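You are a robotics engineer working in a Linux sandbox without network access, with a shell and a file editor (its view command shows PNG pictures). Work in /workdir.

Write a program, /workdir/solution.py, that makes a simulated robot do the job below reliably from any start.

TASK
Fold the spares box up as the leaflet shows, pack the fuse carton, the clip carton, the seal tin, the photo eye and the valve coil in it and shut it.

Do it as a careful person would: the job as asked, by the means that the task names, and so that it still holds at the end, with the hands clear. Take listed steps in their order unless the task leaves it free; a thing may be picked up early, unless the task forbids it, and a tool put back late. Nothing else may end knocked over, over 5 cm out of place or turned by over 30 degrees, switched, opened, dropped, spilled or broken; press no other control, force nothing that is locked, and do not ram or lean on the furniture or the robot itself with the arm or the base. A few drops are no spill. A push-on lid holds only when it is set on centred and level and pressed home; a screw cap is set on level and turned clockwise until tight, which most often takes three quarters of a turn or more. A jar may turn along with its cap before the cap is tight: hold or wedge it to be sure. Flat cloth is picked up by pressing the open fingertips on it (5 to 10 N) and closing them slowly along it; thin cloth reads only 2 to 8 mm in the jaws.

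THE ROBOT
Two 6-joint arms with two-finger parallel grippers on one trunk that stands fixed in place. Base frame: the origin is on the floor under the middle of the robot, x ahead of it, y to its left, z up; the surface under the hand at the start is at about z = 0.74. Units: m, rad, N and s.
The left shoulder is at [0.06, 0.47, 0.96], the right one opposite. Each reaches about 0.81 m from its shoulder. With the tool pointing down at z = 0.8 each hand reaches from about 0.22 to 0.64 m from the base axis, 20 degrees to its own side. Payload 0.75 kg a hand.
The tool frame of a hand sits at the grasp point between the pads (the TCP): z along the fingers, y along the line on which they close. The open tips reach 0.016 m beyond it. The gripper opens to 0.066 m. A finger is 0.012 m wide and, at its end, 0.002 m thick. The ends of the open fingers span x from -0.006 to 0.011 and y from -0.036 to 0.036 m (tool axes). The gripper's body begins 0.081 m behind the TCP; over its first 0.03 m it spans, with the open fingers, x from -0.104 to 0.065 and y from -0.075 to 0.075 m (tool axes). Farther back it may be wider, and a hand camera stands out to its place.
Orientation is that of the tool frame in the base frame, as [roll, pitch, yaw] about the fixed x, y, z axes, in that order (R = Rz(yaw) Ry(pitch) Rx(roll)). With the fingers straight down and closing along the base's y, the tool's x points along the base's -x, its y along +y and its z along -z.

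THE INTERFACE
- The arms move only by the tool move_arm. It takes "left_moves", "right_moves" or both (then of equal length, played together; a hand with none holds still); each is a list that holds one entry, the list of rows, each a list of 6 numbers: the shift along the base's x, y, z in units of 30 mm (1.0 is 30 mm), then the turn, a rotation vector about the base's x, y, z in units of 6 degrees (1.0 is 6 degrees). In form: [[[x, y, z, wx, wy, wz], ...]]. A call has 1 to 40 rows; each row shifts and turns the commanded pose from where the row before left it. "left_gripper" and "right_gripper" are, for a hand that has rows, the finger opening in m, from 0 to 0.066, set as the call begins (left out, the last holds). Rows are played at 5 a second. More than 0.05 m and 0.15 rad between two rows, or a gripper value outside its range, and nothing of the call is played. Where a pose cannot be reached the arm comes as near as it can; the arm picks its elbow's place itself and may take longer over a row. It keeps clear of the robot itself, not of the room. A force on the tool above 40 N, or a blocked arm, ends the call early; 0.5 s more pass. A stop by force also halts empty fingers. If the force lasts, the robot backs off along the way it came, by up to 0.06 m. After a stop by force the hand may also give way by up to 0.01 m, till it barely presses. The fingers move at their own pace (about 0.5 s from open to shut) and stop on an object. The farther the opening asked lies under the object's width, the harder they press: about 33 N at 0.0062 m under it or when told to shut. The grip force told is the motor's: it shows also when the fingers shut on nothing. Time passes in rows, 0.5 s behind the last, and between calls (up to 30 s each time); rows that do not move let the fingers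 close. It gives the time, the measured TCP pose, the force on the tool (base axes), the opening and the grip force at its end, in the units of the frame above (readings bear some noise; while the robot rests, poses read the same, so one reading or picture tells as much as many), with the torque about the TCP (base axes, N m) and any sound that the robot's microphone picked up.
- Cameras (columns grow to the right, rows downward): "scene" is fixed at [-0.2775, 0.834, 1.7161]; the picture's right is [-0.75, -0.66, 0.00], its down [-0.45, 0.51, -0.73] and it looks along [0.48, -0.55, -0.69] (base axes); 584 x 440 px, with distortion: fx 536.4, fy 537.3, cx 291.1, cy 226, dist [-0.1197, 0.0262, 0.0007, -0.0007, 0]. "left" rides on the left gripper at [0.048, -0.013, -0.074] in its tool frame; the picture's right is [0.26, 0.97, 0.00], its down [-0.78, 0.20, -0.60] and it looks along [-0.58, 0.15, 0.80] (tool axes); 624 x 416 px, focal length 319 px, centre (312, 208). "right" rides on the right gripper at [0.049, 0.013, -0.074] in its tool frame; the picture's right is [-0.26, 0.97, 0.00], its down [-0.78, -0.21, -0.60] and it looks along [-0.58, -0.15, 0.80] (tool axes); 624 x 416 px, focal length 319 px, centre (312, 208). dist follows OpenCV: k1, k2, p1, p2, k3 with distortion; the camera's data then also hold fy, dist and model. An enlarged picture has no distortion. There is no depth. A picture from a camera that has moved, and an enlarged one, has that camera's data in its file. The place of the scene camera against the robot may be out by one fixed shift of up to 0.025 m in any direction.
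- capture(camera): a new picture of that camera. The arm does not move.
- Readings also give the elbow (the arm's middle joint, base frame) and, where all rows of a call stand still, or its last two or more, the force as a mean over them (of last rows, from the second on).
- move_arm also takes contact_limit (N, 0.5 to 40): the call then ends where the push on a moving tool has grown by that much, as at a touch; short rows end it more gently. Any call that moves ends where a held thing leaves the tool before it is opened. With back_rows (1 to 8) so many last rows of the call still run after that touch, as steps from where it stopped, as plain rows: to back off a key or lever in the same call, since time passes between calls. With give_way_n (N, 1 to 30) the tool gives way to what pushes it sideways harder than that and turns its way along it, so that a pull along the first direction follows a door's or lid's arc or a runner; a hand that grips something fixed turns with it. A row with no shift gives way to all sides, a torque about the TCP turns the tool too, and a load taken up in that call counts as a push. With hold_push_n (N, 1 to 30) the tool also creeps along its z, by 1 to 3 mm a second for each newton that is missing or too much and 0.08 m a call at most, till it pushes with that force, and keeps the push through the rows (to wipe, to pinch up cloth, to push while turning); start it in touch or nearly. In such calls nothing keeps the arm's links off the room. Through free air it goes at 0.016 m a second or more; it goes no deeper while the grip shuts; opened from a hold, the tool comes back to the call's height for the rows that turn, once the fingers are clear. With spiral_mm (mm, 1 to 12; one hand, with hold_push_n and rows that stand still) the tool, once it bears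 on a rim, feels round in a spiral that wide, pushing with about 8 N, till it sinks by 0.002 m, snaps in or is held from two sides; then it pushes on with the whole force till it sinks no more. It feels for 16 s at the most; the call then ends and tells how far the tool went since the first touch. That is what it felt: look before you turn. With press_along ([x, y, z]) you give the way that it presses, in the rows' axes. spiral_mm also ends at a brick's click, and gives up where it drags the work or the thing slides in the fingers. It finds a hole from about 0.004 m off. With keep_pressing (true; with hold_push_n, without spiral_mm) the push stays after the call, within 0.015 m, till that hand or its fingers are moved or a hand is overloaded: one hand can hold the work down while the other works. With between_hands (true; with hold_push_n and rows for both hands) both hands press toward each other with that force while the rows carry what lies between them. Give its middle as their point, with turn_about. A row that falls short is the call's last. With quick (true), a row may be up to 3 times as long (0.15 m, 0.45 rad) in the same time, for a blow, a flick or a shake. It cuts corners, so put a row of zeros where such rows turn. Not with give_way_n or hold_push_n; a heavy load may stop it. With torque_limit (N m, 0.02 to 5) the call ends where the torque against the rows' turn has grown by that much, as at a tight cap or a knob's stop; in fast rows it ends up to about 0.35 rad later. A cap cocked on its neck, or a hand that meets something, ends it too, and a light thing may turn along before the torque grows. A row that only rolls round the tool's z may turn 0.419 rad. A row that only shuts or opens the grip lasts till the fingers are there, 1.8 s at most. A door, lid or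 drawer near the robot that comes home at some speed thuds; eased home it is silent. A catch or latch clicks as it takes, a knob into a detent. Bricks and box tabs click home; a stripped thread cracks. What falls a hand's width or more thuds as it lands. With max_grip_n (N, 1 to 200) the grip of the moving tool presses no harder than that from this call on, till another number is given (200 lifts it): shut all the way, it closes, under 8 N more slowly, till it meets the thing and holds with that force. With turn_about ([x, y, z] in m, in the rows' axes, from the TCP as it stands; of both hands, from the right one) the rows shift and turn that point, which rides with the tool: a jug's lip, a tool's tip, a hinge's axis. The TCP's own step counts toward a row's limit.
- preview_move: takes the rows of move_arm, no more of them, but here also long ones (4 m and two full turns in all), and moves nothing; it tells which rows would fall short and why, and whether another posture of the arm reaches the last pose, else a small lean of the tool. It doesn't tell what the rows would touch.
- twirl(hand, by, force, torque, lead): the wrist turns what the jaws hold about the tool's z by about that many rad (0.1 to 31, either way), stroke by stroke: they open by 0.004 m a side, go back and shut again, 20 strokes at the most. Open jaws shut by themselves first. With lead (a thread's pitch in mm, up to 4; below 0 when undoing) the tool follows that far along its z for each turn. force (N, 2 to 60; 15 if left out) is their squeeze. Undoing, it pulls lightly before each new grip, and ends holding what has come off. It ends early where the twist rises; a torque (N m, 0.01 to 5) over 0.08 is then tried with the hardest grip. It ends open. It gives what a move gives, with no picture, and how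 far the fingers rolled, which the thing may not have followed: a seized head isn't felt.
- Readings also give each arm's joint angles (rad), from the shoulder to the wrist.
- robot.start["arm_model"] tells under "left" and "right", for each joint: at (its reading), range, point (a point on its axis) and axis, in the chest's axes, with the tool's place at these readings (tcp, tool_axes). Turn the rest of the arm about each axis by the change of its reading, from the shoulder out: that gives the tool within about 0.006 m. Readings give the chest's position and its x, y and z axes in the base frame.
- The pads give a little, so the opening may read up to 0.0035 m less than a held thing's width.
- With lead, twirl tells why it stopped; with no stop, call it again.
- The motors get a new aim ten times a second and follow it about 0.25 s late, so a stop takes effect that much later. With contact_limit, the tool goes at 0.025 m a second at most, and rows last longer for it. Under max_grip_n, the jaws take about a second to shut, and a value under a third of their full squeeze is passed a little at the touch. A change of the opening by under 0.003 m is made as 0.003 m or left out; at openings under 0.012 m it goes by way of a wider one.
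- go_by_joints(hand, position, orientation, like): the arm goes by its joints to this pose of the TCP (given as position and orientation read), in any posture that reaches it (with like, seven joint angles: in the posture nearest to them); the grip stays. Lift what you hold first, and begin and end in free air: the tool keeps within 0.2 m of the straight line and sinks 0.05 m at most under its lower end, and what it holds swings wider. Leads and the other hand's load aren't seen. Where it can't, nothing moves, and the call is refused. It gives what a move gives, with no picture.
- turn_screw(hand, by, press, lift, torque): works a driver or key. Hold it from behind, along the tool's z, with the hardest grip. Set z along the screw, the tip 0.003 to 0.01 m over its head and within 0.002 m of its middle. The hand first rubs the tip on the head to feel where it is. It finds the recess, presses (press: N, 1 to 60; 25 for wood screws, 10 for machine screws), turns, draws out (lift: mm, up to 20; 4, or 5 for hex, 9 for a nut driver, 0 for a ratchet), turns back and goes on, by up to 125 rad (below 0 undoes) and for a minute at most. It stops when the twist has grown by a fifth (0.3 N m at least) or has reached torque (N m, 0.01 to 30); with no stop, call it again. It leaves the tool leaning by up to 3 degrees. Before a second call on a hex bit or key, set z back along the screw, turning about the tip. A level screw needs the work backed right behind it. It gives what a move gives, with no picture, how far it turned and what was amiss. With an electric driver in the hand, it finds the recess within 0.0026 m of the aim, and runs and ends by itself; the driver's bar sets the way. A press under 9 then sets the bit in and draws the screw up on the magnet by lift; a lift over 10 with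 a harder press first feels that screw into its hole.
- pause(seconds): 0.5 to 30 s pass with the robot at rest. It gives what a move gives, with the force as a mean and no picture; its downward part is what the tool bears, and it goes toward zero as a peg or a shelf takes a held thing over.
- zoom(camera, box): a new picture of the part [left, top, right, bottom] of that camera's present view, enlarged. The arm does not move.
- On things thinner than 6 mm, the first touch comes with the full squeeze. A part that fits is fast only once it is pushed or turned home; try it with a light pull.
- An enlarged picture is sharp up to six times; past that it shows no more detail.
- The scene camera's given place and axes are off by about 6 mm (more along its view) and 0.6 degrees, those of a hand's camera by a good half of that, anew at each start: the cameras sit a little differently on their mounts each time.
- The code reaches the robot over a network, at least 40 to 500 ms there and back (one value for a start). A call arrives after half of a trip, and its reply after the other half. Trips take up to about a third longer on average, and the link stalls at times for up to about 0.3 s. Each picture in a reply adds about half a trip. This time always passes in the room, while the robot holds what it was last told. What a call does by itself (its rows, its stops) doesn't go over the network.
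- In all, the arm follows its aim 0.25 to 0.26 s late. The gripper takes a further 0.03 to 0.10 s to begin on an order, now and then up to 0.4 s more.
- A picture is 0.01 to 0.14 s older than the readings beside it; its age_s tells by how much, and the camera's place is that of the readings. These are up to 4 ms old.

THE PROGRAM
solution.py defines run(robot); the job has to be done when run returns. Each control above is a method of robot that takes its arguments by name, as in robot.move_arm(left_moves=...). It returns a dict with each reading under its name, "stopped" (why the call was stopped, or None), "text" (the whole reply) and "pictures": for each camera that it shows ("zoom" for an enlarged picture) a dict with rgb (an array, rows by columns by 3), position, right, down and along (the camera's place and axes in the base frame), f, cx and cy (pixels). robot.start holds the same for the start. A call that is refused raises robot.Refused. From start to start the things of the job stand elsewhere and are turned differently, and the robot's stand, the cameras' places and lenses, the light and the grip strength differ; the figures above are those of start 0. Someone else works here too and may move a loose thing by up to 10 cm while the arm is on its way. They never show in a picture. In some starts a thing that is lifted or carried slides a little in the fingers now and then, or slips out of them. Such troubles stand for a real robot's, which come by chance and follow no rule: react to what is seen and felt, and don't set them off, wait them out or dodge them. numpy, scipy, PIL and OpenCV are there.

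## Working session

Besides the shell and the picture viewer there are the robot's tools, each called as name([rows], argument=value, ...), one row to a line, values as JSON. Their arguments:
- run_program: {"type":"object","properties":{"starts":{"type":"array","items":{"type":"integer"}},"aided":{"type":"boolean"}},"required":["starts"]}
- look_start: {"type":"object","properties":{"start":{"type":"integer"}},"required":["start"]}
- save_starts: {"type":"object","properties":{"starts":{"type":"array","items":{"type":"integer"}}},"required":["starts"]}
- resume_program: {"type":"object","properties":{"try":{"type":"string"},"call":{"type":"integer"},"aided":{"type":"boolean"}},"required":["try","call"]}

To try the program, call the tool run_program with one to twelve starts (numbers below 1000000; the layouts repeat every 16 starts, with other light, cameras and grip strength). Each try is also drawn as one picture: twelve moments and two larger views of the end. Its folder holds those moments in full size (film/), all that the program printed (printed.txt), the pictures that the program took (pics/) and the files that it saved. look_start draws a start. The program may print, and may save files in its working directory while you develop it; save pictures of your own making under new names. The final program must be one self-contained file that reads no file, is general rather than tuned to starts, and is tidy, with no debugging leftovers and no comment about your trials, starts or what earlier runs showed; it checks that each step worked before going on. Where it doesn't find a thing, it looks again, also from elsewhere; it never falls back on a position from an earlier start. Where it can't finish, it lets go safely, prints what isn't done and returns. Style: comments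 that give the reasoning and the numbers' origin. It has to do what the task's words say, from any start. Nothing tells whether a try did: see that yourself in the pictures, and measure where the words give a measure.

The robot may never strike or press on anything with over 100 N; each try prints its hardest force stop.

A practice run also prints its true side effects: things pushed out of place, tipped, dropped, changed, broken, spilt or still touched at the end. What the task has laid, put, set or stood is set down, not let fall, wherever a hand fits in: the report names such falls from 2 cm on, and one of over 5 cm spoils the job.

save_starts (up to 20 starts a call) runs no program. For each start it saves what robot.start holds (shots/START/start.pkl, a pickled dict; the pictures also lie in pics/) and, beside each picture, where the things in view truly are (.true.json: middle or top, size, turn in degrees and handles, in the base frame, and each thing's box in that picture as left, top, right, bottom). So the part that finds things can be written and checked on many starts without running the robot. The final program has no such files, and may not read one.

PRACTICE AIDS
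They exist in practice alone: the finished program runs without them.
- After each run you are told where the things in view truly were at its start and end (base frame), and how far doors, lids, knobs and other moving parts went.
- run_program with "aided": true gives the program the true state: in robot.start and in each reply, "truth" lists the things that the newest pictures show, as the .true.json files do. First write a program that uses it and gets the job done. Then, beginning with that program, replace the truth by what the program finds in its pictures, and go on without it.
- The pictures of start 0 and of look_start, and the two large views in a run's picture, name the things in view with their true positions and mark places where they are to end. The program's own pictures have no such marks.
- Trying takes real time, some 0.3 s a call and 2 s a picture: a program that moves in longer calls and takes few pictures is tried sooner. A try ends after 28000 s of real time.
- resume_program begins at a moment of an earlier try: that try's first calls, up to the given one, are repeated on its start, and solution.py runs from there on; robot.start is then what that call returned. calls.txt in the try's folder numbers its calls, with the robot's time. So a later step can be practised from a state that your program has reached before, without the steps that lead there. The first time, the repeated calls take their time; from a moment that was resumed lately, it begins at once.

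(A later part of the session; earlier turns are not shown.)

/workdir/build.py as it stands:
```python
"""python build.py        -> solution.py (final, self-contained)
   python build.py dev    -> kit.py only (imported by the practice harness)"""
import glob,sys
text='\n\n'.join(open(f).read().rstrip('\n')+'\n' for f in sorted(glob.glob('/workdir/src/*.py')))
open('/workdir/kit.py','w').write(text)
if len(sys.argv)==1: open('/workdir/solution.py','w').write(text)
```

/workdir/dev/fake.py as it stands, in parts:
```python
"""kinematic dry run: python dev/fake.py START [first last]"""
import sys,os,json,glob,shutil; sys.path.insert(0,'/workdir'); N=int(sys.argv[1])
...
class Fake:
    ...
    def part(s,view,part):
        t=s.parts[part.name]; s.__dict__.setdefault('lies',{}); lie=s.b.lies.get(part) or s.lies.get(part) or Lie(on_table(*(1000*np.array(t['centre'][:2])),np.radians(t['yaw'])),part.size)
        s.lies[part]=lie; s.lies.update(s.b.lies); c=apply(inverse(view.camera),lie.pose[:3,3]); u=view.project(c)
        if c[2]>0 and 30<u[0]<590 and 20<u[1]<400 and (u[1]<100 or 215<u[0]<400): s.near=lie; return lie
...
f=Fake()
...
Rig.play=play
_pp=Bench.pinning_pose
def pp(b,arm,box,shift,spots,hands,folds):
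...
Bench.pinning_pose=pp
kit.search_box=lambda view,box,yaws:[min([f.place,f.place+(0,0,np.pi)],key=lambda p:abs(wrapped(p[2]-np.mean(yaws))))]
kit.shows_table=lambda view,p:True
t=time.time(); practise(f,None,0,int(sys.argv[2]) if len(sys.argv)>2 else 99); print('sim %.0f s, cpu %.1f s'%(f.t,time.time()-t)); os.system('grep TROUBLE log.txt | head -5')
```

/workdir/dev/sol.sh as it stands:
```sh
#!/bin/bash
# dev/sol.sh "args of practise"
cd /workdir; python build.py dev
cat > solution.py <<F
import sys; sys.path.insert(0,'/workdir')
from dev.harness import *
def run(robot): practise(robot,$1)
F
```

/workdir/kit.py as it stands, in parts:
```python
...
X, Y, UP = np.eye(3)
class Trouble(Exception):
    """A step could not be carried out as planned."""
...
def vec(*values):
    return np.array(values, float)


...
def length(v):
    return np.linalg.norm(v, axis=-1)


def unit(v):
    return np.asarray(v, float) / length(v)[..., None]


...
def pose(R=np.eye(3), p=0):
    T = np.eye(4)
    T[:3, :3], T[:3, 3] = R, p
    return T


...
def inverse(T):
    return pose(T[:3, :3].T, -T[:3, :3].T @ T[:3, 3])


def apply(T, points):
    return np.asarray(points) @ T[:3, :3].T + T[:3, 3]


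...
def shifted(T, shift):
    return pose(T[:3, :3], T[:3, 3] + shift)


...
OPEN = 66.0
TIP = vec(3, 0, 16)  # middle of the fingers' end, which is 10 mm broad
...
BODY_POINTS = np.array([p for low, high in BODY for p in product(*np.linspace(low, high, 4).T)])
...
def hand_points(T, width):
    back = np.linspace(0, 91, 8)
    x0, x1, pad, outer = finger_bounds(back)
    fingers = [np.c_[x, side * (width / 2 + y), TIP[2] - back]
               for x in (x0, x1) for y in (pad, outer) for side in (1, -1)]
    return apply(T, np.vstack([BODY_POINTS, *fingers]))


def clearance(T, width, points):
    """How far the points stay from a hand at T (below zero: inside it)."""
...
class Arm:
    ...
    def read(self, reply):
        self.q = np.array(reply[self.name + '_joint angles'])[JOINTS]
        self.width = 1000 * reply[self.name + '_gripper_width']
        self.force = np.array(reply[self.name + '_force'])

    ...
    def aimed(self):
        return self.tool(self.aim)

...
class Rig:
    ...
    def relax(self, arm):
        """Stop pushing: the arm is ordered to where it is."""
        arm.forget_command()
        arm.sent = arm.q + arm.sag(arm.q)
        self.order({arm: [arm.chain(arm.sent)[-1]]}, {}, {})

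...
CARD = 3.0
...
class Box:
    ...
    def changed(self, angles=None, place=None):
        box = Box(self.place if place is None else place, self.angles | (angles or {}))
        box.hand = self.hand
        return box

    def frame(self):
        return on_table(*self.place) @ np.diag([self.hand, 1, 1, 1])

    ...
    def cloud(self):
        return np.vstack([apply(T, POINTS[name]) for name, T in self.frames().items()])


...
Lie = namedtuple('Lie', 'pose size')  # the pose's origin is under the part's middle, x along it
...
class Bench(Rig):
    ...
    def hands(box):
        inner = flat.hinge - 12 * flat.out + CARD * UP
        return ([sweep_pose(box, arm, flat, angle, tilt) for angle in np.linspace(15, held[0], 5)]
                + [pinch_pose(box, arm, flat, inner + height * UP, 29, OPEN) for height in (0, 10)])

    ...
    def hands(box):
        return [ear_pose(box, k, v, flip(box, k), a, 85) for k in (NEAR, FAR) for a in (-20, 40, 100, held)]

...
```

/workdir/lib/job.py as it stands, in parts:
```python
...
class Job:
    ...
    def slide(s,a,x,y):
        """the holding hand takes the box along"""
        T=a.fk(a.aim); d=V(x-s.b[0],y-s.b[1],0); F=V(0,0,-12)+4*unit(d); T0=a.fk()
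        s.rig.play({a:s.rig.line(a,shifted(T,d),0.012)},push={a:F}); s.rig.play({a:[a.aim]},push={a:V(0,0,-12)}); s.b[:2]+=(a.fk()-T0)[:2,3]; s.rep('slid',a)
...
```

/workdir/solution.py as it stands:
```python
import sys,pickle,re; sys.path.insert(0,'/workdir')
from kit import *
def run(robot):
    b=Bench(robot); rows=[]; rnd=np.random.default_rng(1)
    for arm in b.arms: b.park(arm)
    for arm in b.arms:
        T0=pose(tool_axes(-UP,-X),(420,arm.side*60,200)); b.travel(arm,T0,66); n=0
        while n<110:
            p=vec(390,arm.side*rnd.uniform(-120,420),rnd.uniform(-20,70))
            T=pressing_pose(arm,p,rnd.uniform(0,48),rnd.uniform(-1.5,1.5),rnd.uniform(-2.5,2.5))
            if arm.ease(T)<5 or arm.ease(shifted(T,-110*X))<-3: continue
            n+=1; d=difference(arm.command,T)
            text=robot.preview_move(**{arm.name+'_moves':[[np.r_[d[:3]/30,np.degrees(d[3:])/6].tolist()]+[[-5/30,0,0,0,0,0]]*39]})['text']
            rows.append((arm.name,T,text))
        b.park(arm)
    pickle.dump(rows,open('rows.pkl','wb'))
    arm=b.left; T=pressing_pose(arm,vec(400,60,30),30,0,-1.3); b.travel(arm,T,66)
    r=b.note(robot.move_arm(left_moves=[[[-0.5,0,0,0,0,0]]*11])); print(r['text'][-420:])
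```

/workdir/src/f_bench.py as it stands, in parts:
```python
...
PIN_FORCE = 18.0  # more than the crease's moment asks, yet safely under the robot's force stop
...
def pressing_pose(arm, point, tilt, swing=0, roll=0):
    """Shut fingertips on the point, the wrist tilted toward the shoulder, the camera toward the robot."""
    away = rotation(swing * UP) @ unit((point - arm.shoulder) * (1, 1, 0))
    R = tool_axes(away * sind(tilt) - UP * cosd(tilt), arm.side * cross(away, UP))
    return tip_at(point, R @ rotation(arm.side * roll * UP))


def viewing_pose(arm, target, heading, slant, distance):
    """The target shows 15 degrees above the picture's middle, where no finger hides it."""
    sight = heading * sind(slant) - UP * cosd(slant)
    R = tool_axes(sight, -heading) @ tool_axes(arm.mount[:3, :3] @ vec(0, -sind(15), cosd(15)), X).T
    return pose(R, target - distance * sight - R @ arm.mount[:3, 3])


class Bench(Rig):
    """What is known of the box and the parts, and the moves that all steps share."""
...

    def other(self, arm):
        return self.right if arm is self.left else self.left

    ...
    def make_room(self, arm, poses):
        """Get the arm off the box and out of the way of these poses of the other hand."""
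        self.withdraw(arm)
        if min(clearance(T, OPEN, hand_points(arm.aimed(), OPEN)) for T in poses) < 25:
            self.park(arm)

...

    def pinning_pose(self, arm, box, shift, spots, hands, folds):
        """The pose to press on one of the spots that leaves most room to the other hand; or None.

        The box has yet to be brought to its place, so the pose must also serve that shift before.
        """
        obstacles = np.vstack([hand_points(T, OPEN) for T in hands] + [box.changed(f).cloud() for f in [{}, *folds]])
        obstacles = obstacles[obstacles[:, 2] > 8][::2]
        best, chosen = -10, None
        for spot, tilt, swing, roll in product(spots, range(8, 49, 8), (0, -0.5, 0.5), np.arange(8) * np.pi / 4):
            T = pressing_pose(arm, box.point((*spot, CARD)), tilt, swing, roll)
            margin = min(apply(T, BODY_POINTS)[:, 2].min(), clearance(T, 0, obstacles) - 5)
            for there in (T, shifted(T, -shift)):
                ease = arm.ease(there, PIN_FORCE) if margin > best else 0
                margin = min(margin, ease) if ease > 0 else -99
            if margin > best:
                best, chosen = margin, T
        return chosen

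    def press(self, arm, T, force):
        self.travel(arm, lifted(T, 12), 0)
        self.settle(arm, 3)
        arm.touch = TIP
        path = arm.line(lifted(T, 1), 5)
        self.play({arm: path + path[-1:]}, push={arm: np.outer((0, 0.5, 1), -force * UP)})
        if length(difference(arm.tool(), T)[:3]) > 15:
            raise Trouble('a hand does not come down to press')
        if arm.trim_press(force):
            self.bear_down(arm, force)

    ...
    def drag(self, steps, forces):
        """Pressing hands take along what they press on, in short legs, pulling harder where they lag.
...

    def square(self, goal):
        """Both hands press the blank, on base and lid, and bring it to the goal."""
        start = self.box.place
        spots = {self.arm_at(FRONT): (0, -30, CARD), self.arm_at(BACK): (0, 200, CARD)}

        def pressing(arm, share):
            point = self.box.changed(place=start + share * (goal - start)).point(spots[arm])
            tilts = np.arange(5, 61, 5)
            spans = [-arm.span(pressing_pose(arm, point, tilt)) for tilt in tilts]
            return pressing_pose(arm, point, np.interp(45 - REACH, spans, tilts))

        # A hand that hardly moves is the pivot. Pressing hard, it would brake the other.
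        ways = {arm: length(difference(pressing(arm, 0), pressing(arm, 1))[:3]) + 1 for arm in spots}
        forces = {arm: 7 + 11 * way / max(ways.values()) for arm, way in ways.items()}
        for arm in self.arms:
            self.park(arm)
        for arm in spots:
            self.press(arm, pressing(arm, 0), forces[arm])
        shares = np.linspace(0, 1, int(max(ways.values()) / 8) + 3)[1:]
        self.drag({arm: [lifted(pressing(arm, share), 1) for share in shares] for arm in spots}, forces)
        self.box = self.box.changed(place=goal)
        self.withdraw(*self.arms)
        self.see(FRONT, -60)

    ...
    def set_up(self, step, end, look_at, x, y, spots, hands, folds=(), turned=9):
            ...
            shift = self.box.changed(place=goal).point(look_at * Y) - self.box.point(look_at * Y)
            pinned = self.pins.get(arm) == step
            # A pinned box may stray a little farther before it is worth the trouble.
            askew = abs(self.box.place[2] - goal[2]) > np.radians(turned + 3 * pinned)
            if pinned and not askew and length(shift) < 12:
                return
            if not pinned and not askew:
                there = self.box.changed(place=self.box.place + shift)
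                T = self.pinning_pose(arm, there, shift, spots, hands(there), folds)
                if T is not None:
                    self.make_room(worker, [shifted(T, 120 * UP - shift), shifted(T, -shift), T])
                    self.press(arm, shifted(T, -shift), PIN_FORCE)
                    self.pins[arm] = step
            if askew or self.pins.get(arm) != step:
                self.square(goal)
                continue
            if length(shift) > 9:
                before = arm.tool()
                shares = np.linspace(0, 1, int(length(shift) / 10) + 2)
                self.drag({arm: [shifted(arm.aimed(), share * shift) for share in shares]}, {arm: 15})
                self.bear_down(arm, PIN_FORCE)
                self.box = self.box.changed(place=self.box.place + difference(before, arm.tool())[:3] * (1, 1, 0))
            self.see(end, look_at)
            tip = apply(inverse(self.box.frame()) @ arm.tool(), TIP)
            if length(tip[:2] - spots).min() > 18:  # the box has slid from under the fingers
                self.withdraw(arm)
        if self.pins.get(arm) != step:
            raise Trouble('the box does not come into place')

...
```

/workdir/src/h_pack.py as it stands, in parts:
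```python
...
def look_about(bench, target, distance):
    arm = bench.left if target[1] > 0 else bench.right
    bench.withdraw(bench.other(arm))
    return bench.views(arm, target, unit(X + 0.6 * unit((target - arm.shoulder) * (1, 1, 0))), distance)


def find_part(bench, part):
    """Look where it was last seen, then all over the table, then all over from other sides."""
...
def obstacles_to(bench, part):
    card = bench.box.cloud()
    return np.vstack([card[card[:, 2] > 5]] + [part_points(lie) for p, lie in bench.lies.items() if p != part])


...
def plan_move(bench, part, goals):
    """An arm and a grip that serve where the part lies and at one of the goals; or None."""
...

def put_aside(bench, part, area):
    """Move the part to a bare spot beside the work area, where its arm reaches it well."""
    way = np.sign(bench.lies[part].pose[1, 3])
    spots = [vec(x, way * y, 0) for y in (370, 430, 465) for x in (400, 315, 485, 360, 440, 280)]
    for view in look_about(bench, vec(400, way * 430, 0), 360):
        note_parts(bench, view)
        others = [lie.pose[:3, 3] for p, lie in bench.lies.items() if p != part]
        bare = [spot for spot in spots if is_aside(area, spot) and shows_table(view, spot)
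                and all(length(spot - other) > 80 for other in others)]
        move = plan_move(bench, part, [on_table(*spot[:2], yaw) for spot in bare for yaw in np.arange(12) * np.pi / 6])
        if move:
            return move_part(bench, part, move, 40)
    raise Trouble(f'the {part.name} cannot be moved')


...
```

View /workdir/shots/10/pics/000_scene.png

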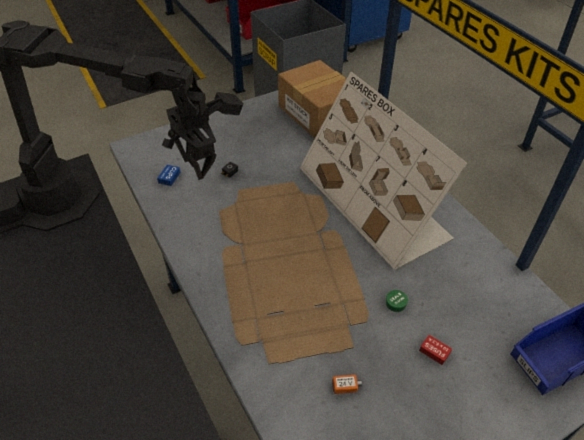

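```bash
cd /workdir && python - <<'E'
p='src/f_bench.py'; s=open(p).read()
a=s.index("    def pinning_pose("); b=s.index("    def press(self")
s=s[:a]+s[b:]
s=s.replace('''def viewing_pose(''','''def roomiest_press(arm, points, shift, obstacles):
    """The pose to press on one of the points that keeps clearest of the obstacles; or None.

    It also has to be within reach once it is shifted so far.
    """
    best, chosen = -10, None  # the hand's shape errs on the large side
    for point, tilt, swing, roll in product(points, range(8, 49, 8), (0, -0.5, 0.5), np.arange(8) * np.pi / 4):
        T = pressing_pose(arm, point, tilt, swing, roll)
        margin = min(apply(T, BODY_POINTS)[:, 2].min(), clearance(T, 0, obstacles) - 5)
        for there in (T, shifted(T, shift)):
            ease = arm.ease(there, PIN_FORCE) if margin > best else 0
            margin = min(margin, ease) if ease > 0 else -99
        if margin > best:
            best, chosen = margin, T
    return chosen


def viewing_pose(''')
s=s.replace('''                T = self.pinning_pose(arm, there, shift, spots, hands(there), folds)
''','''                obstacles = np.vstack([hand_points(T, OPEN) for T in hands(there)]
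                                      + [there.changed(fold).cloud() for fold in [{}, *folds]])
                T = roomiest_press(arm, [there.point((*spot, CARD)) for spot in spots], -shift,
                                   obstacles[obstacles[:, 2] > 8][::2])
''')
s=s.replace('''    def square(self, goal):''','''    def slide(self, arm, shift, force):
        shares = np.linspace(0, 1, int(length(shift) / 10) + 2)
        self.drag({arm: [shifted(arm.aimed(), share * shift) for share in shares]}, {arm: force})

    def square(self, goal):''')
s=s.replace('''                shares = np.linspace(0, 1, int(length(shift) / 10) + 2)
                self.drag({arm: [shifted(arm.aimed(), share * shift) for share in shares]}, {arm: 15})
''','''                self.slide(arm, shift, 15)
''')
s=s.replace('''    def other(self, arm):''','''    def arm_near(self, point):
        return self.left if point[1] > 0 else self.right

    def other(self, arm):''')
open(p,'w').write(s)
p='src/h_pack.py'; s=open(p).read()
s=s.replace("    arm = bench.left if target[1] > 0 else bench.right\n","    arm = bench.arm_near(target)\n")
s=s.replace('''def put_aside(bench, part, area):
    """Move the part to a bare spot beside the work area, where its arm reaches it well."""
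    way = np.sign(bench.lies[part].pose[1, 3])
''','''def draw_in(bench, part):
    """A tilted fingertip reaches farther than a grip. It slides the part toward the arm's best range."""
    lie = bench.lies[part]
    top = lie.pose[:3, 3] + lie.size[2] * UP
    arm = bench.arm_near(top)
    shift = 90 * unit(vec(400, arm.side * 400, top[2]) - top)
    T = roomiest_press(arm, [top - 4 * unit(shift)], shift, obstacles_to(bench, part))  # off middle, lest it tip
    if T is None:
        raise Trouble(f'the {part.name} is out of reach')
    bench.make_room(bench.other(arm), [T])
    bench.press(arm, T, 9)
    bench.slide(arm, shift, 9)
    bench.relax(arm)
    bench.lies[part] = Lie(shifted(lie.pose, shift), lie.size)
    find_part(bench, part)


def put_aside(bench, part, area):
    """Move the part to a bare spot beside the work area, where its arm reaches it well."""
    if not plan_move(bench, part, [bench.lies[part].pose]):
        return draw_in(bench, part)
    way = np.sign(bench.lies[part].pose[1, 3])
''')
s=s.replace("raise Trouble(f'the {part.name} cannot be moved')","raise Trouble(f'there is no room for the {part.name}')")
open(p,'w').write(s)
p='dev/fake.py'; s=open(p).read()
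a=s.index("_pp=Bench.pinning_pose"); b=s.index("kit.search_box=")
s=s[:a]+'''_pp=kit.roomiest_press
def pp(arm,points,shift,C):
    T=_pp(arm,points,shift,C)
    if T is None: print('   no pin',S['step'],shift.round()); return T
    if 'v' in sys.argv[-1]: print('   pin',S['step'],apply(inverse(S['bench'].box.frame()),apply(T,TIP)+shift).round(),'tilt %.0f ease %.0f gap %.0f'%(np.degrees(np.arccos(-T[2,2])),arm.ease(T),clearance(T,0,C)))
    return T
kit.roomiest_press=pp
'''+s[b:]
s=s.replace("t=s.parts[part.name];","t=s.parts.get(part.name) or dict(centre=(.45,-.45),yaw=0);")
s=s.replace("lie=s.b.lies.get(part) or","lie=s.b.lies.get(part) or s.drawn.pop(part,None) or")
s=s.replace("s.t=0;","s.t=0; s.drawn={};")
s=s.replace("t=time.time(); practise","""_fp=kit.find_part
def fp(b,part):
    if part in b.lies: f.drawn[part]=b.lies[part]
    _fp(b,part)
kit.find_part=fp
t=time.time(); practise""")
s=s.replace("int(sys.argv[2]) if len(sys.argv)>2 else 99","int(sys.argv[2]) if len(sys.argv)>2 and sys.argv[2]!='v' else 99")
open(p,'w').write(s)
E
python build.py dev; python dev/fake.py 9 v 2>&1 | tail -22 | cut -c1-200 & python dev/fake.py 10 v 2>&1 > /tmp/f1.txt; wait; tail -30 /tmp/f1.txt | cut -c1-200
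```

```text
   pin fold up the far side [-6. 47.  5.] tilt 32 ease 10 gap 18
   pin fold up the near side [11. 58.  5.] tilt 24 ease 18 gap 6
  !! 192 fold up the near side fold_flat>pinch hands -1.8
   pin turn in the near back ear [ 25. -95.   3.] tilt 8 ease 30 gap 22
   pin turn in the near front ear [-3. 91.  4.] tilt 16 ease 23 gap 18
   pin raise and lock the front wall [-0. 50.  3.] tilt 32 ease 10 gap 7
   pin crease the near wing [-25. 182.   6.] tilt 40 ease 19 gap 7
   pin crease the far wing [-15. 182.   5.] tilt 40 ease 19 gap 8
   pin crease the flap [  0. 160.   3.] tilt 32 ease 10 gap 11
   pin set the box square [ 4. 32.  3.] tilt 8 ease 32 gap 26
real 17 s calls 0:61 1:76 2:39 3:37 4:25 5:14 6:24 7:14 8:78 9:40 10:37 11:37 12:12 13:22 14:24 15:23 16:21 17:23 18:38 19:8 total 653
sim 1210 s, cpu 17.3 s
  !! 143 fold up the far side press>travel leaflet? 559.5
  !! 144 fold up the far side square>press leaflet? 567.6
  !! 145 fold up the far side square>drag leaflet? 563.5
   pin fold up the far side [-6. 47.  5.] tilt 32 ease 10 gap 16
   pin fold up the near side [11. 58.  5.] tilt 24 ease 17 gap 6
  !! 211 fold up the near side fold_flat>pinch hands -4.5
   pin turn in the near back ear [ 25. -95.   3.] tilt 16 ease 18 gap 24
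   pin turn in the near front ear [-3. 91.  4.] tilt 16 ease 23 gap 18
  !! 282 turn in the near front ear fold_ear hands -0.3
   pin raise and lock the front wall [ 0. 50.  3.] tilt 32 ease 10 gap 9
   pin crease the near wing [-25. 169.   6.] tilt 32 ease 18 gap 10
   pin crease the far wing [-15. 182.   5.] tilt 40 ease 20 gap 12
   pin crease the flap [  0. 160.   3.] tilt 32 ease 10 gap 12
   pin set the box square [-2. 27.  3.] tilt 8 ease 37 gap 26
   pin pack the fuse carton [ 203. -313.   21.] tilt 24 ease 28 gap 98
  !! 514 pack the fuse carton press>travel leaflet? 564.5
  !! 515 pack the fuse carton draw_in>press leaflet? 679.0
  !! 516 pack the fuse carton slide>drag leaflet? 681.9
  !! 529 pack the fuse carton move_part>pick_up leaflet? 589.6
  !! 532 pack the fuse carton pack>move_part leaflet? 605.6
  !! 572 pack the seal tin pick_up>travel leaflet? 562.2
  !! 575 pack the seal tin move_part>pick_up leaflet? 599.0
  !! 578 pack the seal tin pack>move_part leaflet? 653.1
real 18 s calls 0:61 1:78 2:50 3:37 4:26 5:14 6:24 7:14 8:78 9:41 10:38 11:37 12:12 13:34 14:23 15:23 16:21 17:23 18:38 19:8 total 680
sim 1259 s, cpu 18.3 s
```

```bash
cd /workdir && dev/sol.sh "scene=False,cap=220" && cat solution.py
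```

```text
import sys; sys.path.insert(0,'/workdir')
from dev.harness import *
def run(robot): practise(robot,scene=False,cap=220)
```

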